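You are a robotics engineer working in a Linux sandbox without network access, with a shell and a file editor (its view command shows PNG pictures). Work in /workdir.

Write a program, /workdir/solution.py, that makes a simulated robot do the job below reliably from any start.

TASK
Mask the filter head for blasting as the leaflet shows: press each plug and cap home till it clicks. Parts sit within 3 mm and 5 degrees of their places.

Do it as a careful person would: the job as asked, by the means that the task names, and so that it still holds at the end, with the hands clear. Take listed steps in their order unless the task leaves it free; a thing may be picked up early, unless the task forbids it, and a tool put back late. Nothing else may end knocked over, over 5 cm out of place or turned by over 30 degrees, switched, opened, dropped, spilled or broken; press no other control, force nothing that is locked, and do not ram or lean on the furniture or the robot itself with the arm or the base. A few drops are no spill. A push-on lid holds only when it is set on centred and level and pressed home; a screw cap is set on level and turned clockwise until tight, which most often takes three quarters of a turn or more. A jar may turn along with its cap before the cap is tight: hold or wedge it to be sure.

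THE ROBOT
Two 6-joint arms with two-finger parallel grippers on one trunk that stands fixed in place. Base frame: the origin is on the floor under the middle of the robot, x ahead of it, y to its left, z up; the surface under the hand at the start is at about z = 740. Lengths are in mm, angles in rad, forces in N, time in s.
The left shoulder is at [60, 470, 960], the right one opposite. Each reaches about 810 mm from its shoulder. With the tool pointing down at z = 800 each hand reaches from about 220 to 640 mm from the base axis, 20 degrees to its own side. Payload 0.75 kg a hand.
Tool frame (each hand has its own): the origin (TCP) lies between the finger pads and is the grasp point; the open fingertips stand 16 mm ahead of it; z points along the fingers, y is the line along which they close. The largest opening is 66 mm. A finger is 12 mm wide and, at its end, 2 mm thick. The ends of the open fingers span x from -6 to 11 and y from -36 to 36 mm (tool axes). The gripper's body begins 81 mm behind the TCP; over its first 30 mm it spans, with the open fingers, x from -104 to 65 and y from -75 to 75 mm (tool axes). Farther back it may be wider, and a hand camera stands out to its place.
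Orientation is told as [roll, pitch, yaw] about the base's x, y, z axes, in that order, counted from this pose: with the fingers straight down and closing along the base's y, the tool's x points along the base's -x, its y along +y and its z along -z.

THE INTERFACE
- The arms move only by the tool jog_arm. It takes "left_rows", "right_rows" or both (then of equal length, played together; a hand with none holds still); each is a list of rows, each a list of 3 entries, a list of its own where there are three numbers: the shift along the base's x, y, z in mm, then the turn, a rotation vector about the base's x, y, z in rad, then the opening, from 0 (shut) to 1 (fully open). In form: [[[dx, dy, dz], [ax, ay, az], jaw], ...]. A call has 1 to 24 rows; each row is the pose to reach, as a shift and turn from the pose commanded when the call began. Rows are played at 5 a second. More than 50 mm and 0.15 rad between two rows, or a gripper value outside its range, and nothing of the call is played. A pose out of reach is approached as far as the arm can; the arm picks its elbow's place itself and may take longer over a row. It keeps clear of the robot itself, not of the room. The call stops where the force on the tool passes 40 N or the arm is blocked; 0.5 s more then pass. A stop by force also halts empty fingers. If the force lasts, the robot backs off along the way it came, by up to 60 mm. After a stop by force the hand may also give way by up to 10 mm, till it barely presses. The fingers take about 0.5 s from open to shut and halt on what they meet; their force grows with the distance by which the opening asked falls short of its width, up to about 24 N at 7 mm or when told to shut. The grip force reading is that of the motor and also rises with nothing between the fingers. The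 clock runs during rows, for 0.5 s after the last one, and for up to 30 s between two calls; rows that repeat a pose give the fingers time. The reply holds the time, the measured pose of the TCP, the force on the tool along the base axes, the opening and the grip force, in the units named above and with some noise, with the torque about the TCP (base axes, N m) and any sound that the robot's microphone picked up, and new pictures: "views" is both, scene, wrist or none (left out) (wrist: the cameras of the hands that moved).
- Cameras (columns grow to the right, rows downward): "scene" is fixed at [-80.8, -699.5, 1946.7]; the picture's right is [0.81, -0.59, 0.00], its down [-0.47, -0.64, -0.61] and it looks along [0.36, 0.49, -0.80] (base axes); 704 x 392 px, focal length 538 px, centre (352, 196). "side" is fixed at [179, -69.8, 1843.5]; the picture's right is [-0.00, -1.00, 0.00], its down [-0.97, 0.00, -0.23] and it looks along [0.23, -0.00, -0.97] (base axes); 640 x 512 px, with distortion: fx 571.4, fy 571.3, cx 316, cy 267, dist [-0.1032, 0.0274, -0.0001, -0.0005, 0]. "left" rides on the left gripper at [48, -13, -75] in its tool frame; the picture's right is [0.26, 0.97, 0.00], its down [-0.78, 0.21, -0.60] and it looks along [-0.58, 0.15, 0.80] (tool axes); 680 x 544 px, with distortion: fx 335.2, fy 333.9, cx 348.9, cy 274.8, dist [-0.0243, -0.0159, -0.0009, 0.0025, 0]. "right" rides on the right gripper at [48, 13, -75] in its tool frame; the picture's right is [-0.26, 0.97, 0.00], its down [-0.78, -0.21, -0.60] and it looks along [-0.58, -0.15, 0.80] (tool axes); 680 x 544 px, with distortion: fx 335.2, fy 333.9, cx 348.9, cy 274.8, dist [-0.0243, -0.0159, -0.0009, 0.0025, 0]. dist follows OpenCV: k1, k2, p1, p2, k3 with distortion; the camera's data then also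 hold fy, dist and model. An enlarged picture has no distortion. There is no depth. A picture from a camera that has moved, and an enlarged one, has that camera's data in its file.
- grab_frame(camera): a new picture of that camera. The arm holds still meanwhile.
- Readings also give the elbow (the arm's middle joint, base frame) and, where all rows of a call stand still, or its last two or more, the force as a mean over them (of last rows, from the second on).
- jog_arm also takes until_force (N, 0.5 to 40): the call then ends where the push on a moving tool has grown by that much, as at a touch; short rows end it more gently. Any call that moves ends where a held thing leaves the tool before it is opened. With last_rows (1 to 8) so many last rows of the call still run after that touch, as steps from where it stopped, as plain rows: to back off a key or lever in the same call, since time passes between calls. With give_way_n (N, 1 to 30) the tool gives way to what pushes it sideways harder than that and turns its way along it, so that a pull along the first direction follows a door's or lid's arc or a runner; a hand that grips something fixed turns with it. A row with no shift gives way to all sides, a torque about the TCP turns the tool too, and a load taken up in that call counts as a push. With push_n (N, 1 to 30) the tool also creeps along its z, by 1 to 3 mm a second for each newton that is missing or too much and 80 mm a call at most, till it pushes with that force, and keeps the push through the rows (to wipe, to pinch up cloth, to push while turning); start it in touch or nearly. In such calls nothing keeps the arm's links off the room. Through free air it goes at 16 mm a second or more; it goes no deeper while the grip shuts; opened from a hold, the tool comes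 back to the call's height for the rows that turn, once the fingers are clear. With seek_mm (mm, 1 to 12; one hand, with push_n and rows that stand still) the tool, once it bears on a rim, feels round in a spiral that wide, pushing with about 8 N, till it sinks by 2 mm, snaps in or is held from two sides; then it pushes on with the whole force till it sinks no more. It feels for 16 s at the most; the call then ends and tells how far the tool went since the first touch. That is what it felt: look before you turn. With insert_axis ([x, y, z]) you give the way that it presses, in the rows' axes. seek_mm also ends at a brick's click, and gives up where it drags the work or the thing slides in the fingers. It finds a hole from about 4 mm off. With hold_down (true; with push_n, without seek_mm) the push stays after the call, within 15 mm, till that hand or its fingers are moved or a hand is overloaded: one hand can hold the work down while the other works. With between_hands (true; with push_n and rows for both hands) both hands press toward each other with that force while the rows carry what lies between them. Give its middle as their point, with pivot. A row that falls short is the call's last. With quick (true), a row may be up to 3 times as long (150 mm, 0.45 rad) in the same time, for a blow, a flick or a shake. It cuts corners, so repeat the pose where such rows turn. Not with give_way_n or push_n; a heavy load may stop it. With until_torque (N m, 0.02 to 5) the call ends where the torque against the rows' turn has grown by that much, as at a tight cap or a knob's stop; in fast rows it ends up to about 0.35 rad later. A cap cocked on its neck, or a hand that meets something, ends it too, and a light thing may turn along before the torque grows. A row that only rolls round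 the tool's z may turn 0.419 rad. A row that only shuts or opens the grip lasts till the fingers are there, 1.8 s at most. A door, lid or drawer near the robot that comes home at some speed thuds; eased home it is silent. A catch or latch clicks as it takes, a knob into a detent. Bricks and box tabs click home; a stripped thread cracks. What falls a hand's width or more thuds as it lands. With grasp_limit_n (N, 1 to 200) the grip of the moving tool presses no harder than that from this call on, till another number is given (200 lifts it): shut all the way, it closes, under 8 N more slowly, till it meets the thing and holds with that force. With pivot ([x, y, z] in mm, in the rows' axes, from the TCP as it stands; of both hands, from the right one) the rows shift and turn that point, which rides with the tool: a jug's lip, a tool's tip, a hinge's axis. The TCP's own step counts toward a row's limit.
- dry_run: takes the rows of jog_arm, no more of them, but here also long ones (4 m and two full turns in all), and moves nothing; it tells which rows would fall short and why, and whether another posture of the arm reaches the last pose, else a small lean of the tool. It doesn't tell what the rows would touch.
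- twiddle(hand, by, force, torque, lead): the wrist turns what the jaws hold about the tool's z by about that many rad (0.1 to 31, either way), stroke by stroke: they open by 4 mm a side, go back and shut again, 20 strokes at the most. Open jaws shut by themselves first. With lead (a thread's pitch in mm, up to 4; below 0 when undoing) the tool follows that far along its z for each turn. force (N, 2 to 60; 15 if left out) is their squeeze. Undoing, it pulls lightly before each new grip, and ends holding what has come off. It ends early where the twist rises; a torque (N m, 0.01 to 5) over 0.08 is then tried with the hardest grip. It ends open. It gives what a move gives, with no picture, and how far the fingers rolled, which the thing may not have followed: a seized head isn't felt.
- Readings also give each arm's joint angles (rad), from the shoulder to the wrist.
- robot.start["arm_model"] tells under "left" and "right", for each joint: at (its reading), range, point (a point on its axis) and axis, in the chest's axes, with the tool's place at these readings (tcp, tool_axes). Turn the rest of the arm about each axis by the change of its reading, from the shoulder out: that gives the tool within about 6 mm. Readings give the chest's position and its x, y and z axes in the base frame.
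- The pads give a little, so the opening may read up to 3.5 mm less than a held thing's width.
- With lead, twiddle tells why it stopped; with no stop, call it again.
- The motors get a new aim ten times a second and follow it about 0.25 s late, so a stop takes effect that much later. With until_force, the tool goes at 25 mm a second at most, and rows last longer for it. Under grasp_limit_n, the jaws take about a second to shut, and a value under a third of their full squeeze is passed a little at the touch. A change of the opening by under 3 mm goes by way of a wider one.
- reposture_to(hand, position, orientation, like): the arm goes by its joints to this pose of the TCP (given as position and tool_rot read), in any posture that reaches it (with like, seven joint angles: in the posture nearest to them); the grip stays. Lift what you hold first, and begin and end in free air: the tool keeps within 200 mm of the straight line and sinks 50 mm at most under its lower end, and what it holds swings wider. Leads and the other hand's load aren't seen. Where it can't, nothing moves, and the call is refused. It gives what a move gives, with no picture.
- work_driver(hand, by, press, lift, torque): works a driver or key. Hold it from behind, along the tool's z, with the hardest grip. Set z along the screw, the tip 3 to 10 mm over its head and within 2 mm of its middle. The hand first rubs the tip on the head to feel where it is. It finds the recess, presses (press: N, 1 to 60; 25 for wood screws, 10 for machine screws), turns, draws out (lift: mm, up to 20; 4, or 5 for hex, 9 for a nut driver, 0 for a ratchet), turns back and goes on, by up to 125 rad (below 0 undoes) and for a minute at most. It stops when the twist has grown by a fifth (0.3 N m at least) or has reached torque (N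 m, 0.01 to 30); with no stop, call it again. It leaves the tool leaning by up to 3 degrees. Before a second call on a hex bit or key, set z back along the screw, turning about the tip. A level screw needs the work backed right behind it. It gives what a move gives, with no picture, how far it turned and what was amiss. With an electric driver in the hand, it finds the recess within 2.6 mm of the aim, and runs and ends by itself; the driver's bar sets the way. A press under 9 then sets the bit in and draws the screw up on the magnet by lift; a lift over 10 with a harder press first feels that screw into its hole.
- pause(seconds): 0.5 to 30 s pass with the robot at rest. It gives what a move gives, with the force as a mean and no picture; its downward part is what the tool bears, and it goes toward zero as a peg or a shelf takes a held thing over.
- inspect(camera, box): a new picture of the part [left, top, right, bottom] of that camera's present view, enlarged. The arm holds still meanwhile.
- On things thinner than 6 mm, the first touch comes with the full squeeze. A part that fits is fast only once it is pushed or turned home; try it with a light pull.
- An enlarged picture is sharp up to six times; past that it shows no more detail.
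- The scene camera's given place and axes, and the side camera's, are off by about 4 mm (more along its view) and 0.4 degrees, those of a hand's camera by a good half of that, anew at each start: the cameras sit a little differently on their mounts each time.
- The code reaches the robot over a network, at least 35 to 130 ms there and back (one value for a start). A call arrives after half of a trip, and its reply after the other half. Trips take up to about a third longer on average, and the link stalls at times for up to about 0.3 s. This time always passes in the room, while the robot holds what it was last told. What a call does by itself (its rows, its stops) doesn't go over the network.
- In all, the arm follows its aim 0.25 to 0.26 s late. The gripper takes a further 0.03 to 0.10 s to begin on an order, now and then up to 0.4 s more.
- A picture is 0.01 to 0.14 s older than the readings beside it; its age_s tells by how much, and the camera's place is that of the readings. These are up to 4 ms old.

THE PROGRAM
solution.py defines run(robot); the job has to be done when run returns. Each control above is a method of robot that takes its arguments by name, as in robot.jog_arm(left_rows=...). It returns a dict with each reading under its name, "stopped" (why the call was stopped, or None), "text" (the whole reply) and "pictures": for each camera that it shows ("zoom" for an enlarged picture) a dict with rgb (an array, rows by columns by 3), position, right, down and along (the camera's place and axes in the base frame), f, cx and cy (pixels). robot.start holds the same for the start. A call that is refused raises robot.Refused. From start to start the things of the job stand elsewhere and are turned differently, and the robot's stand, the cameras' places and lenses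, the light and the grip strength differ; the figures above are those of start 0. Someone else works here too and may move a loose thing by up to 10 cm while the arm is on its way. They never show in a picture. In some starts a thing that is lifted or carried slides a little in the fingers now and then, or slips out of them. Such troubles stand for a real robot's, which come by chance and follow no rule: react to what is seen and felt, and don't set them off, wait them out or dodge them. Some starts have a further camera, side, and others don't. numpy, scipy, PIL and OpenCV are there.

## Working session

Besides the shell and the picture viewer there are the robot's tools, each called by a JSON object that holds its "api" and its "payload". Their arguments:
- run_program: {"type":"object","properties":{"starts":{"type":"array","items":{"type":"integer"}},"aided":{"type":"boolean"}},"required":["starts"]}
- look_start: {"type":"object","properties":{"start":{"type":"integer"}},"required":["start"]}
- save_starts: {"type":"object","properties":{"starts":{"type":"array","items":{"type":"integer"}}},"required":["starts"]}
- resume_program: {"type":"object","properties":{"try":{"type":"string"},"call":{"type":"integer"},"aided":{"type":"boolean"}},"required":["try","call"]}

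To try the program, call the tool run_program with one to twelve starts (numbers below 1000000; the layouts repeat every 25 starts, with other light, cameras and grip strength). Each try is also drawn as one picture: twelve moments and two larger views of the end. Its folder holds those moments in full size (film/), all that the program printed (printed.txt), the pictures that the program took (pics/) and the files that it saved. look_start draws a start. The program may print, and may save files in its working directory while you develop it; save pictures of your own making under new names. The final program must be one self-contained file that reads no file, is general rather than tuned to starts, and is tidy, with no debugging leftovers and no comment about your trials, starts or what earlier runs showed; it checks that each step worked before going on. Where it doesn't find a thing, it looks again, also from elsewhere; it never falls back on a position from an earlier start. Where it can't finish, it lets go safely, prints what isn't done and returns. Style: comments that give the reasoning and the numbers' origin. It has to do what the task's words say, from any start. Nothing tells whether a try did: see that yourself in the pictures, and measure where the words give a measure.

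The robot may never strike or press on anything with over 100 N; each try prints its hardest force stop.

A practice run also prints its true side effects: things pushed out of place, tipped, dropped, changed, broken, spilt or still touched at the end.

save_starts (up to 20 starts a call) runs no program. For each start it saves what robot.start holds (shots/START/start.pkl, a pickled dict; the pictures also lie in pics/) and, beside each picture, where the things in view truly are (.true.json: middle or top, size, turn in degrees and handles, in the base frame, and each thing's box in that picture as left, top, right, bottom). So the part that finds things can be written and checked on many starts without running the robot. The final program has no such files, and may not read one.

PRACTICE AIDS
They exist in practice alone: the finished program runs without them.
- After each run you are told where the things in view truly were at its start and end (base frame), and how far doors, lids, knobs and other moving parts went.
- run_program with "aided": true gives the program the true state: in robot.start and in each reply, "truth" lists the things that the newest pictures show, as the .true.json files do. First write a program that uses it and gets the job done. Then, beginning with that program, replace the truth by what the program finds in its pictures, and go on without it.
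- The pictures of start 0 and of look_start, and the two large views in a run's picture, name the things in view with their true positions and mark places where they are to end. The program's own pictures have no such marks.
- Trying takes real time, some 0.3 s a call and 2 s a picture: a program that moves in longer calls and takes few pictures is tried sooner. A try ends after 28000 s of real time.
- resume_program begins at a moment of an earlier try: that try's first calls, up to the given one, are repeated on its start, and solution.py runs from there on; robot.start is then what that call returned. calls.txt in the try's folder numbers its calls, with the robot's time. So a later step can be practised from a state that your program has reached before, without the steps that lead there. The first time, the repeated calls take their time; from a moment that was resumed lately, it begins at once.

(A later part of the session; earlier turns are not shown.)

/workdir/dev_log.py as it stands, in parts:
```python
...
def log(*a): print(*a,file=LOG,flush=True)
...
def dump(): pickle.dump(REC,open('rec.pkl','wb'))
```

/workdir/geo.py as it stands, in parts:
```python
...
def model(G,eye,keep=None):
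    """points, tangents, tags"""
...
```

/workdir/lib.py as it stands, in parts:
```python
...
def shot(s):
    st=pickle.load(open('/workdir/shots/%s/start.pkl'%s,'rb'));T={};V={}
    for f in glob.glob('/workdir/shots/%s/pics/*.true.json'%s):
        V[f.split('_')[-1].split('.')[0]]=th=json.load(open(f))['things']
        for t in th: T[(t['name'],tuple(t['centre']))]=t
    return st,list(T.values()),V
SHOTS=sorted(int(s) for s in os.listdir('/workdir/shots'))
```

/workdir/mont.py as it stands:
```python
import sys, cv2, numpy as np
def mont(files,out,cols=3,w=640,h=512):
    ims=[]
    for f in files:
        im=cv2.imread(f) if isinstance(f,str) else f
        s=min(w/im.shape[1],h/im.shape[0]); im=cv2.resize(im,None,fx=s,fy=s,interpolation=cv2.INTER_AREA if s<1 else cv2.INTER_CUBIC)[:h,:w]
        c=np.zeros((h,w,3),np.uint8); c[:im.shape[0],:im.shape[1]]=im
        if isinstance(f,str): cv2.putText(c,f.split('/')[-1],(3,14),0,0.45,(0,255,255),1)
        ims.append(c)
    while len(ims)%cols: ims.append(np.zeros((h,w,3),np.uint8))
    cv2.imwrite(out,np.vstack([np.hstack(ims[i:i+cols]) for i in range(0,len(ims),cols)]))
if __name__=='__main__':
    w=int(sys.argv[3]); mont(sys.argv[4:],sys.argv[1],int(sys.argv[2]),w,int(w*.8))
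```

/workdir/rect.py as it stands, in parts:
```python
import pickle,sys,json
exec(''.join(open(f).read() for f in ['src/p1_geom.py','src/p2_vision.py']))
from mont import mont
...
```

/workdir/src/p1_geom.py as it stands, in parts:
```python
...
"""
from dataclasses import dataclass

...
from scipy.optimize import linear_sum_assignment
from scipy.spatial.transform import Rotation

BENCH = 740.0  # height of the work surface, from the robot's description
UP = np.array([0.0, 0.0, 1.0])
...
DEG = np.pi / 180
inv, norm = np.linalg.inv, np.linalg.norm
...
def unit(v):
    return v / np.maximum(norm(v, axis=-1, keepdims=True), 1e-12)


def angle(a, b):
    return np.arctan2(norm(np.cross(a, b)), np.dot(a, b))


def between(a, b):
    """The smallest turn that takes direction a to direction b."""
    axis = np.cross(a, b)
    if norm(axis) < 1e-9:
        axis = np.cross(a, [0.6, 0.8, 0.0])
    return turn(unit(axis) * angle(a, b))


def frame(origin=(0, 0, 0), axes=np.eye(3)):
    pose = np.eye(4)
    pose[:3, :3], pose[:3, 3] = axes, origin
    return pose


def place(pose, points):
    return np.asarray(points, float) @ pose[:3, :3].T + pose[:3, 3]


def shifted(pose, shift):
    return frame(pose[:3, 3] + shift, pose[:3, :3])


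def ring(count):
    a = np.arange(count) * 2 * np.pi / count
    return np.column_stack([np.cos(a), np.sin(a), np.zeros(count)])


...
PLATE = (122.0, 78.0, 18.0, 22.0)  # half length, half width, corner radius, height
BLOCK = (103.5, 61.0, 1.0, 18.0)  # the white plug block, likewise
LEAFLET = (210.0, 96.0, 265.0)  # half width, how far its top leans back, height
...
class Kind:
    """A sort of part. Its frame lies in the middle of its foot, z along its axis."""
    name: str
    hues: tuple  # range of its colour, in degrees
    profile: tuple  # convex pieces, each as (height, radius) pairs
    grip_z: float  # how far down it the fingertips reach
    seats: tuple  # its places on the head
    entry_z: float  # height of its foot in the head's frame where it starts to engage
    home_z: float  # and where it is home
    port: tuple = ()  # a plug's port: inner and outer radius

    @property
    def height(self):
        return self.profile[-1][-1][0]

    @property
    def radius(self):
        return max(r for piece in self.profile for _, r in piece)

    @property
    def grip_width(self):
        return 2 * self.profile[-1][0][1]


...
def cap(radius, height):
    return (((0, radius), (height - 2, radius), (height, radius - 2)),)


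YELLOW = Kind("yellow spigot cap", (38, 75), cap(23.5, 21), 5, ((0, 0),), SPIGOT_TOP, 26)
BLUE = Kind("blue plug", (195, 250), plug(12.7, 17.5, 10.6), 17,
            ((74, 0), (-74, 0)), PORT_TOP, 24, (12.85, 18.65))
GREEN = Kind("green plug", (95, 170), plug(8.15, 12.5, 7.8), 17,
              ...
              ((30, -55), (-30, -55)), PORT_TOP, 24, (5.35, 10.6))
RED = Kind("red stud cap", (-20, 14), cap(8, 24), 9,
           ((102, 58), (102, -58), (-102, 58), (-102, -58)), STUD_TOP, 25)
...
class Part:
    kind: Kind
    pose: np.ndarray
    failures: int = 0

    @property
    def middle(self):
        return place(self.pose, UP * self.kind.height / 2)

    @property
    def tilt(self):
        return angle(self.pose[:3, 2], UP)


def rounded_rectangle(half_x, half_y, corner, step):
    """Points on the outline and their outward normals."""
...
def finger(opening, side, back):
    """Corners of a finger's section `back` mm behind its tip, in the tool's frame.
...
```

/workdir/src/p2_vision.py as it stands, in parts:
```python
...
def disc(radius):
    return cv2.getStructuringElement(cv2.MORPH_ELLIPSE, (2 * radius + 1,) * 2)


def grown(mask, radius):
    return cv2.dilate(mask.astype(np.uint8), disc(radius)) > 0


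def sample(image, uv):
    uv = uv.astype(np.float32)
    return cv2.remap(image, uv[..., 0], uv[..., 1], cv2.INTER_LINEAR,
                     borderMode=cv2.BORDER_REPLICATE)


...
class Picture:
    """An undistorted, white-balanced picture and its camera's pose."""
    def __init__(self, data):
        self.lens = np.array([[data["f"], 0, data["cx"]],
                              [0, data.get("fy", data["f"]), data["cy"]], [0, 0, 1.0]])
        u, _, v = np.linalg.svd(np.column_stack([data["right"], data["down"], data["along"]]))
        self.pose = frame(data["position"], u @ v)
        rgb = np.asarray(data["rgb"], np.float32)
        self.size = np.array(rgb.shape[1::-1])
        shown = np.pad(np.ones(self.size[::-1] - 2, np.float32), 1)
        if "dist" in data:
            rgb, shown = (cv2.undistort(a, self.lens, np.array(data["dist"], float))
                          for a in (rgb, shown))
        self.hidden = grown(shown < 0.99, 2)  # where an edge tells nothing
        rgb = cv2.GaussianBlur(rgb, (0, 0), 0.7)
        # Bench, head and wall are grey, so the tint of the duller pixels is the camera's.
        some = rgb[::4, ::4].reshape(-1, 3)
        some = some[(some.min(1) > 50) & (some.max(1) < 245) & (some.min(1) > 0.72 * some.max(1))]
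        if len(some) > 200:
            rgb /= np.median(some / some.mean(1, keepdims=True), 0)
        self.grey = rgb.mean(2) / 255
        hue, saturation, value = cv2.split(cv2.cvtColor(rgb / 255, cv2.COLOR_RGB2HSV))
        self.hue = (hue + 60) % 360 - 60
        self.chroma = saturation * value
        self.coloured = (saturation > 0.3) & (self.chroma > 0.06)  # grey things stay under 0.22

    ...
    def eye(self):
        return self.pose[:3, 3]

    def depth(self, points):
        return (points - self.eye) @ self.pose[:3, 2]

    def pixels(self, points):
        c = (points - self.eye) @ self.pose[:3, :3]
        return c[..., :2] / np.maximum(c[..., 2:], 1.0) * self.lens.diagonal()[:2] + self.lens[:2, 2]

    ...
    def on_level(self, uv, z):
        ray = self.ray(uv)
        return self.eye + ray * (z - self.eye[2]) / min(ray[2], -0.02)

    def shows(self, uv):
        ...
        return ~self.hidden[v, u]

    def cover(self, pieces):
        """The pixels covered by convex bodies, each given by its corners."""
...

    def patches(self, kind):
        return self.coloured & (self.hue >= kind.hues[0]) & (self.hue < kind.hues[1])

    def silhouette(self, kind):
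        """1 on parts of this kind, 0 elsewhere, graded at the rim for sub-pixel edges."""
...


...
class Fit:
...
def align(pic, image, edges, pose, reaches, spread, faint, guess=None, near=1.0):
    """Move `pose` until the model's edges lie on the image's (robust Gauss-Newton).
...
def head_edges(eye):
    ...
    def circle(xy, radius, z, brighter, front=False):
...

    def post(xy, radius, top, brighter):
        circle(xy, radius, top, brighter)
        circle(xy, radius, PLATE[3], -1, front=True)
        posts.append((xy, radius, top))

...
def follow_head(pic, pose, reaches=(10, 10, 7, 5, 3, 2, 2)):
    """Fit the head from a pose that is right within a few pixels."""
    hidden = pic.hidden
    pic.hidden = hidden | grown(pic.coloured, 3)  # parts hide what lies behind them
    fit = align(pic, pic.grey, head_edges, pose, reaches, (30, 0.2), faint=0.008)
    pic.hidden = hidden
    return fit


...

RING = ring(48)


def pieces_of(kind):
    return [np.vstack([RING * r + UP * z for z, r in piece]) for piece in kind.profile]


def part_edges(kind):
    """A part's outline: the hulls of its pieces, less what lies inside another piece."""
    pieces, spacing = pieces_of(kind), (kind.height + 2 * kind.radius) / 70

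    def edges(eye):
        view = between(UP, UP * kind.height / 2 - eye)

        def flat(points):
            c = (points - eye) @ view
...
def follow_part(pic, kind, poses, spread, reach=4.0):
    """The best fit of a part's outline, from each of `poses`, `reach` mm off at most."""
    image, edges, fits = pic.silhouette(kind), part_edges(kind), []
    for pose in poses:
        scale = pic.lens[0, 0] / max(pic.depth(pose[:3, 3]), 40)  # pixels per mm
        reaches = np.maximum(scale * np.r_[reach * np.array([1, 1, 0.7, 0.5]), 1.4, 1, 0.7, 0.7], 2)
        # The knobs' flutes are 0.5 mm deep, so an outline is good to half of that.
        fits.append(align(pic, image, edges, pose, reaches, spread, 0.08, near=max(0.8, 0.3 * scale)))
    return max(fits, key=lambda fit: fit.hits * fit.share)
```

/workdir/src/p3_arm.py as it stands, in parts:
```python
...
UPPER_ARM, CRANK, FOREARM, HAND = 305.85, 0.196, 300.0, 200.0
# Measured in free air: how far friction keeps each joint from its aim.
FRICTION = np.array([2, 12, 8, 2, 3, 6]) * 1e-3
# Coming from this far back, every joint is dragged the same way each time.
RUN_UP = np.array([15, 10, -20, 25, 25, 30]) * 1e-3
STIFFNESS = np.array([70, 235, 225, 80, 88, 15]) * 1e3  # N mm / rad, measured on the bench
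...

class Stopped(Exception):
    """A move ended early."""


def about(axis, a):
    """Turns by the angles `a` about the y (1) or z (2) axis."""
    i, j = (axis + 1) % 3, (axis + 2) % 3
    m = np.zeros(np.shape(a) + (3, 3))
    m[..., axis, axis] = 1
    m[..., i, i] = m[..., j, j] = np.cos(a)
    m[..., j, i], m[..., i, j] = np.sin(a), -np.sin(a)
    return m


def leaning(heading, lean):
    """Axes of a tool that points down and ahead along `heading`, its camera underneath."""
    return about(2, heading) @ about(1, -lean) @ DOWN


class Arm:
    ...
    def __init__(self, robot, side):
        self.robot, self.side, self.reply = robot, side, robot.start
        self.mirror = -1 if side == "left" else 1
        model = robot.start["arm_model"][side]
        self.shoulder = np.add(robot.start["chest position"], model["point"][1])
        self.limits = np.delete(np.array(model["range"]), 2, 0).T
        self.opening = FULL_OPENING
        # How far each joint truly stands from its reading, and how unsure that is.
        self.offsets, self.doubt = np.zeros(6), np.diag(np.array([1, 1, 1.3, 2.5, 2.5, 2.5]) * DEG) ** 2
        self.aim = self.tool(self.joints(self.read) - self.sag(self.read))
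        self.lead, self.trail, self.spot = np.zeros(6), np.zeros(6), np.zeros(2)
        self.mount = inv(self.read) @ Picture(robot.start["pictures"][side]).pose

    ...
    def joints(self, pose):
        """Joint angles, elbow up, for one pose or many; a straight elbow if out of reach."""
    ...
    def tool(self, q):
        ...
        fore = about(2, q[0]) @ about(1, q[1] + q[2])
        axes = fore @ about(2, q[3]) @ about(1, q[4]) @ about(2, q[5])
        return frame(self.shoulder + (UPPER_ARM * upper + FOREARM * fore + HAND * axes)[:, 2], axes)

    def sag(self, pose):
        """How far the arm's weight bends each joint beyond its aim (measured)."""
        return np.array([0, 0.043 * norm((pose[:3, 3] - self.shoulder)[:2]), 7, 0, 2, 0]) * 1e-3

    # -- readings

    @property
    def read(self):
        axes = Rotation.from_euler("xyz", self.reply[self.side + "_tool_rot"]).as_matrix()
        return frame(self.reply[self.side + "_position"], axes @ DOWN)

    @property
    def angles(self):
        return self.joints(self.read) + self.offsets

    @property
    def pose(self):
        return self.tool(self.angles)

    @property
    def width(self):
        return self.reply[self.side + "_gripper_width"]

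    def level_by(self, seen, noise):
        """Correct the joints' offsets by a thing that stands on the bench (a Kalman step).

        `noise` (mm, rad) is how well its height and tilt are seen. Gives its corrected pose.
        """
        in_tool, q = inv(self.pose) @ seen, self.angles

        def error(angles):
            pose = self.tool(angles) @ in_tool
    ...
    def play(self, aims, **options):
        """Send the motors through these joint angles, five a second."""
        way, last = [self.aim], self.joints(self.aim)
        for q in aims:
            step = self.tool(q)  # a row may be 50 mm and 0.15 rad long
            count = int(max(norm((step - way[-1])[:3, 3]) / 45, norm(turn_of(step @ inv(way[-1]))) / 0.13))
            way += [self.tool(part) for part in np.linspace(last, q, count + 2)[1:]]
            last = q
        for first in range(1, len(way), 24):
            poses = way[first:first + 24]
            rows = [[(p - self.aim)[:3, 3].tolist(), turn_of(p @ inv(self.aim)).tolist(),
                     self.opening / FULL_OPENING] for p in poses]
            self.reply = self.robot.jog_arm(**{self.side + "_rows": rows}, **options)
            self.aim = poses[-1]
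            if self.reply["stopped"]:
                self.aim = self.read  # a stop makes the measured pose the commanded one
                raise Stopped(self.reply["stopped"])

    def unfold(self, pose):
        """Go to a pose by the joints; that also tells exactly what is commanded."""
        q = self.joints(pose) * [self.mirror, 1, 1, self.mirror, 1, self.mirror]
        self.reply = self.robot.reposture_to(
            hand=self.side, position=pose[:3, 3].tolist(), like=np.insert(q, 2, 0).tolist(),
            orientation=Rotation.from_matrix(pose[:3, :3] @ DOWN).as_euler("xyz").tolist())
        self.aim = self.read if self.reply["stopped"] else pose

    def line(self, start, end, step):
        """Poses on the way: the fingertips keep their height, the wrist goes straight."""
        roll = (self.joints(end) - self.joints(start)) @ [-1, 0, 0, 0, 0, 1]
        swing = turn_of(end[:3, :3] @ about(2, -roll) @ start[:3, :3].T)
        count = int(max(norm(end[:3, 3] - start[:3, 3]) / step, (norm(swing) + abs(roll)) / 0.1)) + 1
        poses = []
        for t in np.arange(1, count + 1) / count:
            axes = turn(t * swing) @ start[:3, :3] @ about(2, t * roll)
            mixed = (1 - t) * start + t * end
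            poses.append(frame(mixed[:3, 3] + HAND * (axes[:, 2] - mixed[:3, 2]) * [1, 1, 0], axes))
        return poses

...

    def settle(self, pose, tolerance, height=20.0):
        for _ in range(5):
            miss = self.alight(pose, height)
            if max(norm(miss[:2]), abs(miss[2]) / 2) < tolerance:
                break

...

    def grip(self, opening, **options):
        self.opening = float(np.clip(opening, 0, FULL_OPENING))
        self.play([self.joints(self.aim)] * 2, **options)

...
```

View /workdir/v/m1.png

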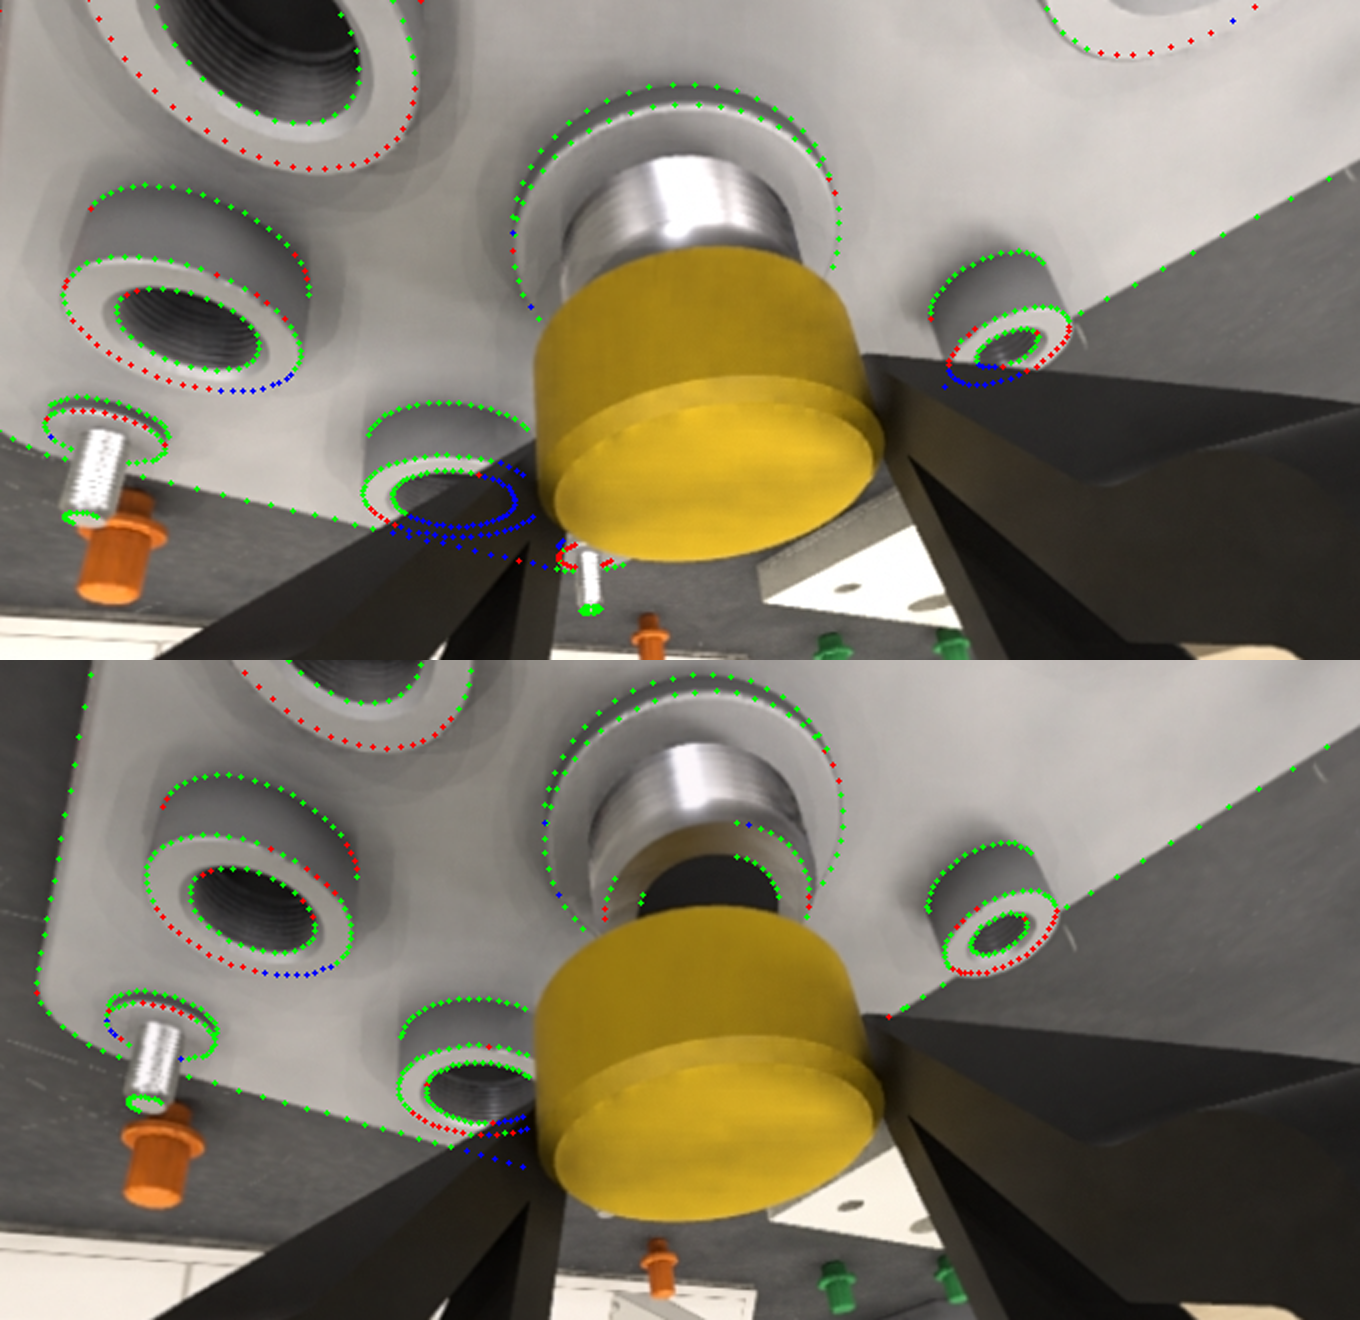

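```bash
cd /workdir && python3 - <<'E'
s=open('src/p1_geom.py').read()
s=s.replace('''def frame(origin''','''def about(axis, a):
    """Turns by the angles `a` about the y (1) or z (2) axis."""
    i, j = (axis + 1) % 3, (axis + 2) % 3
    m = np.zeros(np.shape(a) + (3, 3))
    m[..., axis, axis] = 1
    m[..., i, i] = m[..., j, j] = np.cos(a)
    m[..., j, i], m[..., i, j] = np.sin(a), -np.sin(a)
    return m


def frame(origin''')
s=s.replace('''    grip_z: float  # how far down it the fingertips reach
''','''    grip_z: tuple  # height at which the pads take it, from its top and from its foot
''')
s=s.replace('''    @property
    def grip_width(self):
        return 2 * self.profile[-1][0][1]
''','''    @property
    def pieces(self):
        return [np.vstack([ring(48) * r + UP * z for z, r in piece]) for piece in self.profile]

    @property
    def rests(self):
        """The poses in which it can stand or lie on a level at z = 0, upright first."""
        section = [(side * r, z) for piece in self.profile for z, r in piece for side in (1, -1)]
        hull, poses = ConvexHull(section), []
        for (a, b), (nr, nz, offset) in zip(hull.points[hull.simplices], hull.equations):
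            if nr > -1e-9 and norm(a - b) > 6:
                axes = about(1, np.arccos(np.clip(-nz, -1, 1)))
                poses.append(frame([-axes[0, 2] * self.height / 2, 0, -offset], axes))
        return sorted(poses, key=lambda pose: -pose[2, 2])

    def width_at(self, z):
        return 2 * np.interp(z, *np.vstack(self.profile).T)
''')
s=s.replace('cap(23.5, 21), 5,','cap(23.5, 21), (11, 10),').replace('cap(8, 24), 9,','cap(8, 24), (15, 9),').replace('), 17,','), (23, 4),').replace('PORT_TOP, 24,','PORT_TOP, 25,')
s=s.replace("from scipy.spatial.transform","from scipy.spatial import ConvexHull\nfrom scipy.spatial.transform")
s=s.replace('''    failures: int = 0
''','''    examined: bool = False  # seen from near by, not just as a patch of colour
    failures: int = 0
''')
open('src/p1_geom.py','w').write(s)

s=open('src/p2_vision.py').read()
s=s.replace('''        shown = np.pad(np.ones(self.size[::-1] - 2, np.float32), 1)
''','''        shown = np.ones(self.size[::-1], np.float32)
''')
s=s.replace('''        self.hidden = grown(shown < 0.99, 2)  # where an edge tells nothing
''','''        self.hidden = grown(np.pad(shown[1:-1, 1:-1], 1) < 0.99, 2)  # where an edge tells nothing
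''')
s=s.replace('''        circle(xy, radius, top, brighter)
        circle(xy, radius, PLATE''','''        circle(xy, radius, top, brighter, front=True)  # its far rim is grey on grey
        circle(xy, radius, PLATE''')
a=s.index('RING = ring(48)');b=s.index('def part_edges')
s=s[:a]+s[b:]
s=s.replace('pieces_of(kind)','kind.pieces')
s=s.replace('''    def patches(self, kind):''','''    def without(self, mask):
        """The same picture with more of it hidden."""
        other = copy(self)
        other.hidden = self.hidden | mask
        return other

    def patches(self, kind):''')
s=s.replace('''    hidden = pic.hidden
    pic.hidden = hidden | grown(pic.coloured, 3)  # parts hide what lies behind them
    fit = align(pic, pic.grey, head_edges, pose, reaches, (30, 0.2), faint=0.008)
    pic.hidden = hidden
    return fit
''','''    pic = pic.without(grown(pic.coloured, 3))  # parts hide what lies behind them
    return align(pic, pic.grey, head_edges, pose, reaches, (30, 0.2), faint=0.008)
''')
open('src/p2_vision.py','w').write(s)
s=open('src/p1_geom.py').read()
s=s.replace("from dataclasses import dataclass","from copy import copy\nfrom dataclasses import dataclass")
open('src/p1_geom.py','w').write(s)
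s=open('src/p3_arm.py').read()
a=s.index('def about(');b=s.index('def leaning')
s=s[:a]+s[b:]
open('src/p3_arm.py','w').write(s)
E
cat > src/p4_survey.py <<'E'
# ---------------------------------------------------------------- seeing the bench from afar

def bench_grid(xs, ys, step):
    return np.stack(np.meshgrid(np.arange(*xs, step), np.arange(*ys, step), BENCH), -1).reshape(-1, 3)


def sweep(pic, outline, outward, grid, yaws):
    """The three likeliest poses of a pale face with this outline, each with its score."""
    seen = grid[pic.shows(pic.pixels(grid))]
    if len(seen) < 20:
        return []
    # Whatever is darker than the bench, like the arms, is levelled out.
    level = np.percentile(sample(pic.grey, pic.pixels(seen)[None]), 30)
    image, scores = np.log(np.maximum(pic.grey, np.float32(1.1 * level + 0.01))), []
    for yaw in yaws:
        inner, outer = (sample(image, pic.pixels(grid[:, None] + points @ about(2, yaw).T))
                        for points in (outline - 8 * outward, outline + 8 * outward))
        scores.append(np.clip((inner - outer) / 0.3, -1, 1).mean(1))
    scores, found = np.array(scores), []
    for _ in range(3):
        i, j = np.unravel_index(scores.argmax(), scores.shape)
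        found.append((scores[i, j], frame(grid[j], about(2, yaws[i]))))
        scores[:, norm(grid - grid[j], axis=1) < 70] = -1
    return found


def sweep_slab(pic, size):
    outline, outward = rounded_rectangle(size[0], size[1], 1, step=14)
    return sweep(pic, outline + UP * size[3], outward, bench_grid((260, 700), (-420, 560), 12),
                 np.arange(0, 180, 6) * DEG)


def sweep_leaflet(pic):
    """Its frame lies in the middle of the printed face's lower edge, x away from the robot."""
    half, slope, across = LEAFLET[0], np.array([LEAFLET[1], 0, LEAFLET[2]]), np.array([0, 1.0, 0])
    edge = [(across * y, -unit(slope)) for y in np.linspace(10 - half, half - 10, 30)]
    edge += [(across * side * half + slope * t, across * side)
             for side in (1, -1) for t in np.linspace(0.04, 0.7, 12)]
    return sweep(pic, *np.swapaxes(edge, 0, 1), bench_grid((560, 820), (-400, 400), 8),
                 np.arange(-24, 25, 2) * DEG)


def leaflet_corners(margin):
    return np.array([[x, side * (LEAFLET[0] + margin), z] for side in (1, -1) for x, z in
                     ((0, 0), (2 * LEAFLET[1], 0), (LEAFLET[1], LEAFLET[2] + margin))])


def slab_corners(size, margin):
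    return np.array([[x * (size[0] + margin), y * (size[1] + margin), z]
                     for x in (1, -1) for y in (1, -1) for z in (0, size[3])])


def outside_slab(pose, size, points):
    """How far the points lie outside a slab's outline, seen from above."""
    over = abs(place(inv(pose), points)[..., :2]) - size[:2] + size[2]
    return norm(np.maximum(over, 0), axis=-1) + np.minimum(over.max(-1), 0) - size[2]


def spots(pic, kind):
    """The middles, in pixels, of colour patches that are of a size with this kind of part."""
    mask = (pic.patches(kind) & ~pic.hidden).astype(np.uint8)
    _, _, stats, middles = cv2.connectedComponentsWithStats(mask)
    for area, uv in zip(stats[1:, cv2.CC_STAT_AREA], middles[1:]):
        middle = pic.on_level(uv, BENCH + kind.height / 2)
        ray = pic.ray(uv)
        side_view = kind.height * kind.width_at(np.arange(kind.height)).mean()
        expected = np.hypot(side_view * norm(ray[:2]), np.pi * kind.radius ** 2 * ray[2])
        seen = area * (pic.depth(middle) / pic.lens[0, 0]) ** 2 * (ray @ pic.pose[:3, 2])
        if 0.25 < seen / expected < 3.6 and 190 < middle[0] < 810 and abs(middle[1]) < 680:
            yield uv, seen / expected


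E
cat > t3.py <<'E'
from lib import *
out={}
for s in SHOTS:
    st,T,V=shot(s);h=[t for t in T if t['name']=='filter head'];bl=[t for t in T if t['name']=='plug block'];line='%6d'%s
    for cam in('side','scene'):
        pic=Picture(st['pictures'][cam]);t0=time.time()
        lf=sweep_leaflet(pic);c=sweep_slab(pic,PLATE)
        fits=[follow_head(pic,p@frame(axes=about(2,f)),(5,5,4,3,2,2)) for sc,p in c for f in(0,np.pi)];fits.sort(key=lambda f:-f.hits);f=fits[0]
        e=f.pose[:2,3]-h[0]['centre'][:2] if h else np.zeros(2);dy=(np.arctan2(f.pose[1,0],f.pose[0,0])/DEG-h[0]['yaw']+180)%360-180 if h else 0
        bad=norm(e)>40 or abs(dy)>5
        out[s,cam]=(lf[0],f.share,fits[1].share,bad,norm(e))
        if bad: print(s,cam,'bad %.2f %.2f'%(f.share,fits[1].share),e,round(dy),[round(float(x[0]),2) for x in c],'vis',any(t['name']=='filter head' for t in V[cam]),'elev',round(-np.arcsin(pic.pose[2,2])/DEG))
print(time.time()-t0)
for cam in('side','scene'):
    g=np.array([[o[1],o[2],o[4]] for k,o in out.items() if k[1]==cam and not o[3]]);print(cam,len(g),np.percentile(g,[0,10,50,90,100],axis=0).T.round(2).tolist())
for s in SHOTS:
    a,b=out[s,'side'][0],out[s,'scene'][0]
    if norm((a[1]-b[1])[:3,3])>35 or max(a[0],b[0])<.75: print('leaflet',s,'%.2f %.2f'%(a[0],b[0]),a[1][:2,3],b[1][:2,3])
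pickle.dump(out,open('v/t3.pkl','wb'))
E
python3 t3.py
```

```text
7 scene bad 0.35 0.31 [ 55.2 -28.5] 93 [0.76, 0.47, 0.45] vis True elev 15
32 side bad 0.31 0.28 [ 1.8 61.6] -1 [0.53, 0.35, 0.33] vis True elev 70
1.1235663890838623
side 59 [[0.36, 0.61, 0.8, 0.91, 0.95], [0.27, 0.45, 0.58, 0.67, 0.71], [0.47, 1.94, 3.54, 7.33, 12.96]]
scene 59 [[0.47, 0.75, 0.89, 0.95, 0.99], [0.38, 0.57, 0.66, 0.72, 0.74], [0.39, 2.09, 7.11, 12.28, 18.25]]
leaflet 39 0.58 0.78 [784. -24.] [688. -88.]
leaflet 100009 0.69 0.50 [ 656. -152.] [648. -64.]
```

```bash
cd /workdir && python3 - <<'E'
s=open('src/p1_geom.py').read()
s=s.replace('''def shifted(pose, shift):
    return frame(pose[:3, 3] + shift, pose[:3, :3])
''','''def shifted(pose, shift):
    return frame(shift) @ pose
''')
s=s.replace('''    return np.asarray(points, float) @ pose[:3, :3].T + pose[:3, 3]
''','''    """Points given in a pose's frame, in the outer frame; also for many poses."""
    origin = pose[:3, 3] if pose.ndim == 2 else pose[..., None, :3, 3]
    return np.asarray(points, float) @ np.swapaxes(pose[..., :3, :3], -1, -2) + origin
''')
s=s.replace('''    @property
    def pieces(self):''','''    @property
    def opening(self):
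        """The fingers pass it with 6.5 mm to spare on each side."""
        return 2 * self.radius + 13

    @property
    def pieces(self):''')
s=s.replace('''def ring(count):''','''def ramp(value, easy, hard):
    """A cost: 0 up to `easy`, 1 at `hard`, then steep, and endless 30 % beyond."""
    x = np.clip((value - easy) / (hard - easy), 0, 2)
    return np.where(x < 1.3, np.maximum(x ** 2, x ** 10), np.inf)


def ring(count):''')
s=s.rstrip('\n')+'''


def gripper_points(opening):
    """Points on the gripper's hull, in the tool's frame."""
    points = [finger(opening, side, back) for side in (1, -1) for back in (0, 7, 15, 25, 40, 60)]
    for side in (1, -1):
        points += [[[x, side * y, z] for x, y, z in (
            (36, opening / 2 + 30, -55), (-25, opening / 2 + 30, -45),  # the fingers' roots
            (35, 75, -81), (-35, 75, -81), (-35, 40, -81),  # their rail
            (58, 28, -66), (66, 28, -81), (66, 28, -105),  # the hand's camera
            (-82, 25, -92), (-104, 25, -98), (-104, 25, -140),  # the bracket opposite
            (45, 45, -150), (45, 45, -200), (-45, 45, -200))]]  # the wrist
    return np.vstack(points)


'''
open('src/p1_geom.py','w').write(s)

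s=open('src/p2_vision.py').read()
s=s.replace('''    image, edges, fits = pic.silhouette(kind), part_edges(kind), []
''','''    image, edges, fits = pic.silhouette(kind), part_edges(kind), []
    pic = pic.without(grown(cv2.erode(np.uint8(pic.coloured & ~pic.patches(kind)), disc(2)), 4))
''')
s=s.rstrip('\n')+'''


def search_part(pic, kind, grounds):
    """Fit a part that stands or lies near one of the points `grounds`."""
    mine, pieces, tries = pic.patches(kind), kind.pieces, []
    margin = round(16 * pic.lens[0, 0] / max(pic.depth(grounds[0]), 60))
    votes = np.where(mine, 1, -1) * ~(pic.hidden | pic.coloured & ~mine)
    votes = np.pad(votes.astype(np.float32), margin)
    for ground, rest in product(grounds, kind.rests):
        for yaw in np.arange(0, 360 if abs(rest[2, 2]) < 0.99 else 1, 20) * DEG:
            pose = frame(ground, about(2, yaw)) @ rest
            stamp = pic.cover([place(pose, piece) for piece in pieces]).astype(np.uint8)
            u, v, w, h = cv2.boundingRect(stamp)
            if w:
                _, score, _, at = cv2.minMaxLoc(cv2.matchTemplate(
                    votes[v:v + h + 2 * margin, u:u + w + 2 * margin],
                    stamp[v:v + h, u:u + w].astype(np.float32), cv2.TM_CCORR))
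                middle = place(pose, UP * kind.height / 2)
                found = pic.on_level(pic.pixels(middle) + at - margin, middle[2])
                tries.append((score, shifted(pose, found - middle)))
    tries.sort(key=lambda t: -t[0])
    if not tries:
        return Fit(frame(grounds[0]))
    return follow_part(pic, kind, [pose for _, pose in tries[:6]], (8, 0.2))


'''
open('src/p2_vision.py','w').write(s)
s=open('src/p1_geom.py').read()
s=s.replace("from dataclasses import dataclass\n","from dataclasses import dataclass\nfrom itertools import product\n")
open('src/p1_geom.py','w').write(s)

s=open('src/p3_arm.py').read()
a=s.index('# Measured in free air: how far friction');b=s.index('# Coming from this far back')
s=s[:a]+s[b:]
s=s.replace('''class Stopped(Exception):
    """A move ended early."""
''','''class Trouble(Exception):
    """A step has not worked."""
''').replace('raise Stopped(','raise Trouble(')
a=s.index('    def sag(');b=s.index('    # -- readings')
s=s[:a]+'''    def lag(self, q, moving):
        """How far weight and friction leave each joint from its aim (measured in free air).

        `moving` is 1 or -1 for each joint, by the way that it turns.
        """
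        reach = norm((self.tool(q)[:3, 3] - self.shoulder)[:2])
        return 1e-3 * (np.array([0, 0.043 * reach, 7.5, 0, 1, 0])
                       - moving * np.array([4.6, 0.03 * reach, 5.5, 3, 3, 3]))

    def strain(self, poses):
        """A cost for poses near a joint's limit, a straight elbow or a straight wrist."""
        _, shoulder, elbow, roll, pitch, spin = np.moveaxis(self.joints(poses), -1, 0)
        return (ramp(shoulder, 1.0, 1.16) + ramp(elbow, 0.85, 0.62) + ramp(abs(roll), 0.2, 2.25)
                + ramp(pitch, 0.42, 0.26) + ramp(pitch, 1.6, 2.0) + ramp(abs(spin), 1.5, 2.6))

'''+s[b:]
s=s.replace('''        self.limits = np.delete(np.array(model["range"]), 2, 0).T
''','')
s=s.replace('''        self.aim = self.tool(self.joints(self.read) - self.sag(self.read))
''','''        self.aim, self.aim_known = self.read, False  # the commanded pose
        self.clicked = False
''')
s=s.replace('''            if self.reply["stopped"]:
                self.aim = self.read  # a stop makes the measured pose the commanded one
''','''            self.clicked |= any(word in str(self.reply.get("heard")) for word in ("snap", "click"))
            if self.reply["stopped"]:
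                self.aim, self.aim_known = self.read, False
''')
s=s.replace('''        self.aim = self.read if self.reply["stopped"] else pose
''','''        self.aim_known = not self.reply["stopped"]
        self.aim = pose if self.aim_known else self.read
''')
a=s.index('    def line(');b=s.index('    def settle(')
s=s[:a]+'''    def line(self, start, end, bow=0.0):
        """Poses on a line, bowed toward the robot by `bow`; the wrist's joints turn evenly."""
        first, last = self.joints(start), self.joints(end)
        count = int(max((norm((end - start)[:3, 3]) + 2 * bow) / 22, abs(last - first).max() / 0.1)) + 1
        poses = []
        for t in np.arange(1, count + 1) / count:
            goal = (start + t * (end - start))[:3, 3] - [bow * np.sin(np.pi * t), 0, 0]
            q = first + t * (last - first)
            for _ in range(4):  # damped Newton steps on the three large joints
                levers = self.levers(q)[:, :3]
                q[:3] += np.linalg.solve(levers.T @ levers + 400 * np.eye(3),
                                         levers.T @ (goal - self.tool(q)[:3, 3]))
            poses.append(self.tool(q))
        return poses

    def follow(self, poses):
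        q = self.joints(np.array([self.pose, *poses]))
        self.play([b - self.offsets - self.lag(b, np.tanh((b - a) / 0.005)) for a, b in zip(q, q[1:])])

    def go(self, pose):
        self.follow(self.line(self.pose, pose))

    def alight(self, pose):
        """Come straight down onto a pose from 20 mm above; give how far it was missed.

        Friction leaves the joints off their aim, but by the same amount after the
        same run-up. So each descent aims off by what the ones before it missed.
        """
        way = [self.joints(shifted(pose, UP * height)) for height in (20, 20, 13, 7, 3, 0, 0)]
        run_up = abs(RUN_UP) * np.sign(way[0] - way[-1] + 0.3 * RUN_UP)
        again = abs(way[-1] - self.last_goal).max() < 0.08
        if not again:
            self.run_up, self.lead = run_up, -self.lag(way[-1], -np.sign(run_up))
        self.last_goal, self.trail = way[-1], self.lead - self.offsets
        self.play([q + self.trail + self.run_up * share
                   for q, share in zip(way, (1, 1, 0.3, 0, 0, 0, 0))])
        miss = (self.pose - pose)[:3, 3]
        if norm(miss) > 9:
            raise Trouble("something is in the hand's way")
        self.lead = self.lead + (0.6 if again else 0.9) * (way[-1] - self.angles)
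        return miss

'''+s[b:]
a=s.index('    def settle(');b=s.index('    def grip(')
s=s[:a]+'''    def settle(self, pose, tolerance):
        for attempt in range(6):
            miss = self.alight(pose)
            if max(norm(miss[:2]), abs(miss[2]) / 2) < tolerance * (1 + 0.15 * attempt):
                break

    def glide(self, poses, push=0.0, point=(0, 0, 0)):
        """After a descent, go on through the poses, bearing down with `push` N on a point.

        Each joint is aimed off by what that force bends it, so none of it acts sideways.
        """
        aims = [q + self.trail - push * self.levers(q, point)[2] / STIFFNESS
                for q in self.joints(np.array(poses))]
        self.play(aims + aims[-1:])

'''+s[b:]
s=s.replace('''    def lag(self''','''    def levers(self, q, point=(0, 0, 0)):
        """How far a point of the tool moves per radian of each joint."""
        here = place(self.tool(q), point)
        return np.column_stack([place(self.tool(q + d), point) - here for d in 1e-4 * np.eye(6)]) / 1e-4

    def lag(self''')
s=s.replace("self.lead, self.trail, self.spot = np.zeros(6), np.zeros(6), np.zeros(2)","self.last_goal = self.run_up = self.lead = self.trail = np.zeros(6)  # see alight")
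open('src/p3_arm.py','w').write(s)
E
cat >> src/p4_survey.py <<'E'
class Bench:
    """What is known of the things on the bench."""

    def __init__(self):
        self.head = self.block = self.leaflet = None
        self.parts = []  # the loose ones
        self.done = []  # (kind, seat) of those that are home
        self.decoys = []  # (kind, place) of patches that proved to be no part

    def open_seats(self, kind):
        return [seat for seat in kind.seats if (kind, seat) not in self.done]

    def home(self, kind, seat):
        return self.head @ frame([*seat, kind.home_z])

    @property
    def slabs(self):
        return [(pose, size) for pose, size in ((self.head, PLATE), (self.block, BLOCK))
                if pose is not None]

    # -- learning from pictures

    def without_leaflet(self, pic):
        """It shows every part in colour, and the head too."""
        if self.leaflet is None:
            return pic
        corners = place(self.leaflet, leaflet_corners(12))
        between_corners = np.linspace(corners[:, None], corners[None], 12).reshape(-1, 3)
        in_front = between_corners[pic.depth(between_corners) > 20]
        return pic.without(pic.cover([in_front])) if len(in_front) else pic

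    def find_leaflet(self, pics):
        score, pose = max((found for pic in pics for found in sweep_leaflet(pic)),
                          key=lambda found: found[0], default=(0, None))
        if score > 0.45:
            self.leaflet = pose

    def find_head(self, pics):
        """Look for the head, either way round; give whether it is clearly seen."""
        views = []
        for pic in map(self.without_leaflet, pics):
            fits = [Fit(np.eye(4))]
            for (_, pose), flip in product(sweep_slab(pic, PLATE), (0, np.pi)):
                reach = 12 * pic.lens[0, 0] / max(pic.depth(pose[:3, 3]), 150)
                fits.append(follow_head(pic, pose @ frame(axes=about(2, flip)),
                                        np.maximum(reach * np.array([1, 1, 0.8, 0.6, 0.4, 0.2, 0]), 2)))
            views.append(max(fits, key=lambda fit: fit.hits * fit.share))
        # The wrong way round, at most three quarters as many edges fit.
        best = max(views, key=lambda fit: fit.hits * fit.share)
        if best.share < 0.5 or best.hits < 250:
            return False
        x, y, _ = place(best.pose, UP * PLATE[3])
        self.head = frame([x, y, BENCH], between(best.pose[:3, 2], UP) @ best.pose[:3, :3])
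        return True

    def find_block(self, pics):
        found = [(score, pose) for pic in pics for score, pose in sweep_slab(pic, BLOCK)
                 if score > 0.55 and outside_slab(self.head, PLATE, pose[:3, 3]) > 40]
        if found:
            self.block = max(found, key=lambda f: f[0])[1]

    def grounds(self, pic, uv, kind):
        """Where a part seen at this pixel may rest: on the bench, the head or the block."""
        def under(level):
            return pic.on_level(uv, BENCH + level + kind.height / 2) - UP * kind.height / 2

        grounds = [under(size[3]) for pose, size in self.slabs
                   if outside_slab(pose, size, under(size[3])) < 8]
        if not grounds or outside_slab(self.head, PLATE, under(0)) > -12:
            grounds.insert(0, under(0))
        return grounds

    def note_parts(self, pic, within=np.inf):
        """Add the parts that a picture shows; a view from close by also corrects their places."""
        seated = [place(self.home(kind, seat), np.vstack(kind.pieces)) for kind, seat in self.done]
        doubt = 0.008 * pic.lens[0, 0] + 4 * pic.lens[0, 0] / norm(self.head[:3, 3] - pic.eye)
        pic = self.without_leaflet(pic).without(grown(pic.cover(seated), round(doubt)))
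        for kind in KINDS:
            known = [part for part in self.parts if part.kind is kind]
            for uv, _ in spots(pic, kind):
                ground, ray = self.grounds(pic, uv, kind)[0], pic.ray(uv)
                if norm(ground - pic.eye) > within or any(
                        k is kind and norm(np.cross(p - pic.eye, ray)) < 25 for k, p in self.decoys):
                    continue
                off = [norm(np.cross(part.middle - pic.eye, ray)) for part in known]
                if off and min(off) < 24:  # the cameras disagree by up to 20 mm
                    part = known.pop(np.argmin(off))
                    if np.isfinite(within) and not part.examined:
                        part.pose = frame(ground)
                else:
                    self.parts.append(Part(kind, frame(ground)))

    # -- room for the gripper

    def from_leaflet(self, points):
        if self.leaflet is None:
            return np.full(points.shape[:-1], np.inf)
        x, y, z = np.moveaxis(place(inv(self.leaflet), points), -1, 0)
        before = (LEAFLET[1] * z - LEAFLET[2] * x) / np.hypot(*LEAFLET[1:])
        return np.maximum.reduce([before, abs(y) - LEAFLET[0], z - LEAFLET[2]])

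    def from_fixtures(self, points):
        """Distance of the points from the bench, the head and what is on it, and the block."""
        posts = [(place(self.head, [*seat, 0]), kind.radius,
                  BENCH + (kind.home_z + kind.height if (kind, seat) in self.done else kind.entry_z))
                 for kind in KINDS for seat in kind.seats]
        gaps = [points[..., 2] - BENCH + 2]  # a fingertip may come close to the bench
        gaps += [gap(outside_slab(pose, size, points), points[..., 2] - BENCH - size[3])
                 for pose, size in self.slabs]
        return gaps, posts

    def crowding(self, poses, opening, at):
        """A cost for tool poses that come near anything but the part or seat at `at`."""
        hull = gripper_points(opening)
        points = place(poses, hull)
        # The fingertips are guided to a millimetre; the body's place is known less well.
        need = np.interp(-hull[:, 2], [-16, 80], [2, 8])

        def cost(gaps):
            return ramp(np.min(gaps, 0), 3 * need, need).max(-1)

        def from_posts(posts):
            return [np.full(points.shape[:-1], np.inf)] + [
                gap(norm(points[..., :2] - middle[:2], axis=-1) - radius, points[..., 2] - top)
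                for middle, radius, top in posts if 2 < norm((middle - at)[:2]) < 220]

        gaps, posts = self.from_fixtures(points)
        loose = [post_round(place(part.pose, piece)) for part in self.parts
                 if norm((part.middle - at)[:2]) > 2 for piece in part.kind.pieces]
        loose = from_posts(loose)
        # A loose part gives way if need be; and unseen stores may stand at the bench's back.
        return (cost(gaps + from_posts(posts) + [self.from_leaflet(points) - 4])
                + np.minimum(cost(loose), 6 - np.minimum(np.min(loose, (0, 2)), 0))
                + np.clip(points[..., 0].max(-1, where=points[..., 2] < BENCH + 135, initial=0)
                          - max(650, at[0] + 15), 0, 60) / 20)


def gap(beside, above):
    return np.hypot(np.maximum(beside, 0), np.maximum(above, 0)) + np.minimum(np.maximum(beside, above), 0)


def post_round(points):
    """Middle, radius and top of an upright cylinder that holds the points."""
    middle = points.mean(0)
    return middle, norm((points - middle)[:, :2], axis=1).max(), points[:, 2].max()


E
cat > t4.py <<'E'
from lib import *
for k in KINDS: print(k.name,[(round(angle(p[:3,2],UP)/DEG),round(p[2,3],1)) for p in k.rests])
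for cams in(('side','scene'),('scene',)):
  E=[];nb=0;LE=[]
  for s in SHOTS[::1 if len(cams)==2 else 2]:
    st,T,V=shot(s);b=Bench();pics=[Picture(st['pictures'][c]) for c in cams];pics.sort(key=lambda p:p.pose[2,2])
    b.find_leaflet(pics)
    if not b.find_head(pics): print(s,'no head');continue
    b.find_block(pics)
    for p in pics:b.note_parts(p)
    msg=[]
    for t in T:
        c=np.array(t['centre'])
        if t['name']=='filter head':
            if norm(b.head[:2,3]-c[:2])>20 or abs((np.arctan2(b.head[1,0],b.head[0,0])/DEG-t['yaw']+180)%360-180)>4: msg+=['HEAD']
        if t['name']=='plug block':
            if b.block is None: nb+=1
            elif norm(b.block[:2,3]-c[:2])>25: msg+=['block',b.block[:2,3]-c[:2]]
        if 'leaflet' in t['name'] and b.leaflet is not None: LE.append([*(place(b.leaflet,[96,0,0])-c)[:2],np.arctan2(b.leaflet[1,0],b.leaflet[0,0])/DEG-t['yaw']-90])
    P=list(b.parts);vis={(t['name'],tuple(t['centre'])) for c in cams for t in V[c]}
    for t in T:
        k=[k for k in KINDS if k.name.split()[0]==t['name'].split()[0]]
        if not k:continue
        c=np.array(t['centre']);m=[p for p in P if p.kind is k[0] and norm(p.middle-c)<45]
        if m: p=min(m,key=lambda p:norm(p.middle-c));P.remove(p);E.append(norm((p.middle-c)[:2]))
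        elif (t['name'],tuple(t['centre'])) in vis: msg+=['miss',t['name'][0],c[:2]]
    for p in P: msg+=['extra',p.kind.name[0],p.middle[:2].round()]
    if b.leaflet is None: msg+=['noleaflet']
    if msg:print(s,*msg)
  print(cams,np.percentile(E,[50,90,99]),'noblock',nb,len(LE),np.mean(LE,0),np.std(LE,0))
E
python3 t4.py
```

```text
yellow spigot cap [(0, np.float64(-0.0)), (90, np.float64(23.5)), (180, np.float64(21.0))]
blue plug [(0, np.float64(-0.0)), (63, np.float64(10.5)), (112, np.float64(21.5)), (180, np.float64(32.0))]
green plug [(0, np.float64(-0.0)), (65, np.float64(6.7)), (105, np.float64(15.8)), (180, np.float64(32.0))]
orange plug [(0, np.float64(-0.0)), (65, np.float64(4.0)), (101, np.float64(11.9)), (180, np.float64(32.0))]
red stud cap [(0, np.float64(-0.0)), (90, np.float64(8.0)), (180, np.float64(24.0))]
1 extra o [ 809. -422.] extra o [ 809. -368.]
3 extra y [758. 674.] extra y [580. 672.] extra b [651. 595.] extra b [193. 560.] extra b [ 791. -626.] extra o [ 797. -612.]
5 extra o [ 485. -151.]
7 block [24. 43.]
9 extra o [ 798. -584.] extra b [249. 664.]
10 extra b [ 798. -405.]
11 extra b [640. 590.]
12 extra b [262. 679.] extra o [ 809. -513.]
13 extra o [ 772. -532.]
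14 block [-22.  21.] extra b [202. 650.] extra b [ 773. -494.] extra o [ 774. -505.]
16 extra b [ 805. -315.]
17 extra b [247. 652.]
22 extra b [ 756. -476.] extra o [ 795. -457.]
28 extra b [632. 607.] extra o [ 801. -614.]
29 extra o [ 802. -578.] extra b [194. 651.] extra b [ 780. -509.] extra o [ 808. -513.]
30 extra o [ 799. -391.]
34 extra b [280. 678.] extra b [198. 654.]
35 extra b [ 763. -441.]
36 extra b [253. 604.] extra b [ 775. -667.]
37 extra b [ 735. -548.]
38 block [ 194. -257.]
39 extra o [ 787. -506.]
40 miss g [325. 346.]
42 extra b [250. 658.]
43 extra b [ 753. -405.]
251 extra o [ 802. -370.]
1003 extra b [620. 606.] extra y [510. 651.] extra b [575. 571.] extra b [498. 559.] extra o [ 809. -618.]
5005 extra o [ 800. -387.] extra b [ 797. -309.] extra o [ 800. -319.]
25007 extra b [ 805. -479.]
100009 extra b [278. 665.] extra o [ 790. -585.]
123414 extra b [264. 671.]
250010 extra o [ 779. -414.]
500011 extra b [640. 566.] extra o [ 806. -679.]
777713 extra o [ 787. -526.]
999912 block [ 2. 32.] extra o [ 803. -583.]
('side', 'scene') [ 4.8  9.4 18.7] noblock 0 11 [ 3.4  1.1 -0.4] [6.  4.6 1.1]
8 miss g [396. 294.] miss g [274. 116.]
10 miss o [354. 206.] extra b [ 798. -405.]
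12 miss o [352.  99.] extra o [ 809. -513.]
14 block [-22.  21.] extra b [ 773. -494.] extra o [ 774. -505.]
22 extra b [ 756. -476.] extra o [ 795. -457.]
24 miss o [429. 495.]
26 miss o [551. -51.]
28 miss b [502. 303.] extra o [ 801. -614.]
34 miss g [479. 428.] extra b [280. 678.] extra b [198. 654.]
38 miss o [681. 191.]
40 miss g [325. 346.] miss o [381. 454.]
42 extra b [250. 658.]
251 extra o [ 802. -370.]
1003 extra y [510. 651.] extra b [575. 571.] extra b [498. 559.] extra o [ 809. -618.]
5005 miss g [266. 278.] extra b [ 797. -309.] extra o [ 800. -319.]
25007 extra b [ 805. -479.]
100009 miss g [697. 163.] extra b [278. 665.]
250010 extra o [ 779. -414.]
777713 miss b [396. 455.] miss o [681. 192.]
('scene',) [ 6.8 15.2 23.3] noblock 8 5 [ 9.5 18.1 -0.4] [ 8.9 39.9  1. ]
```

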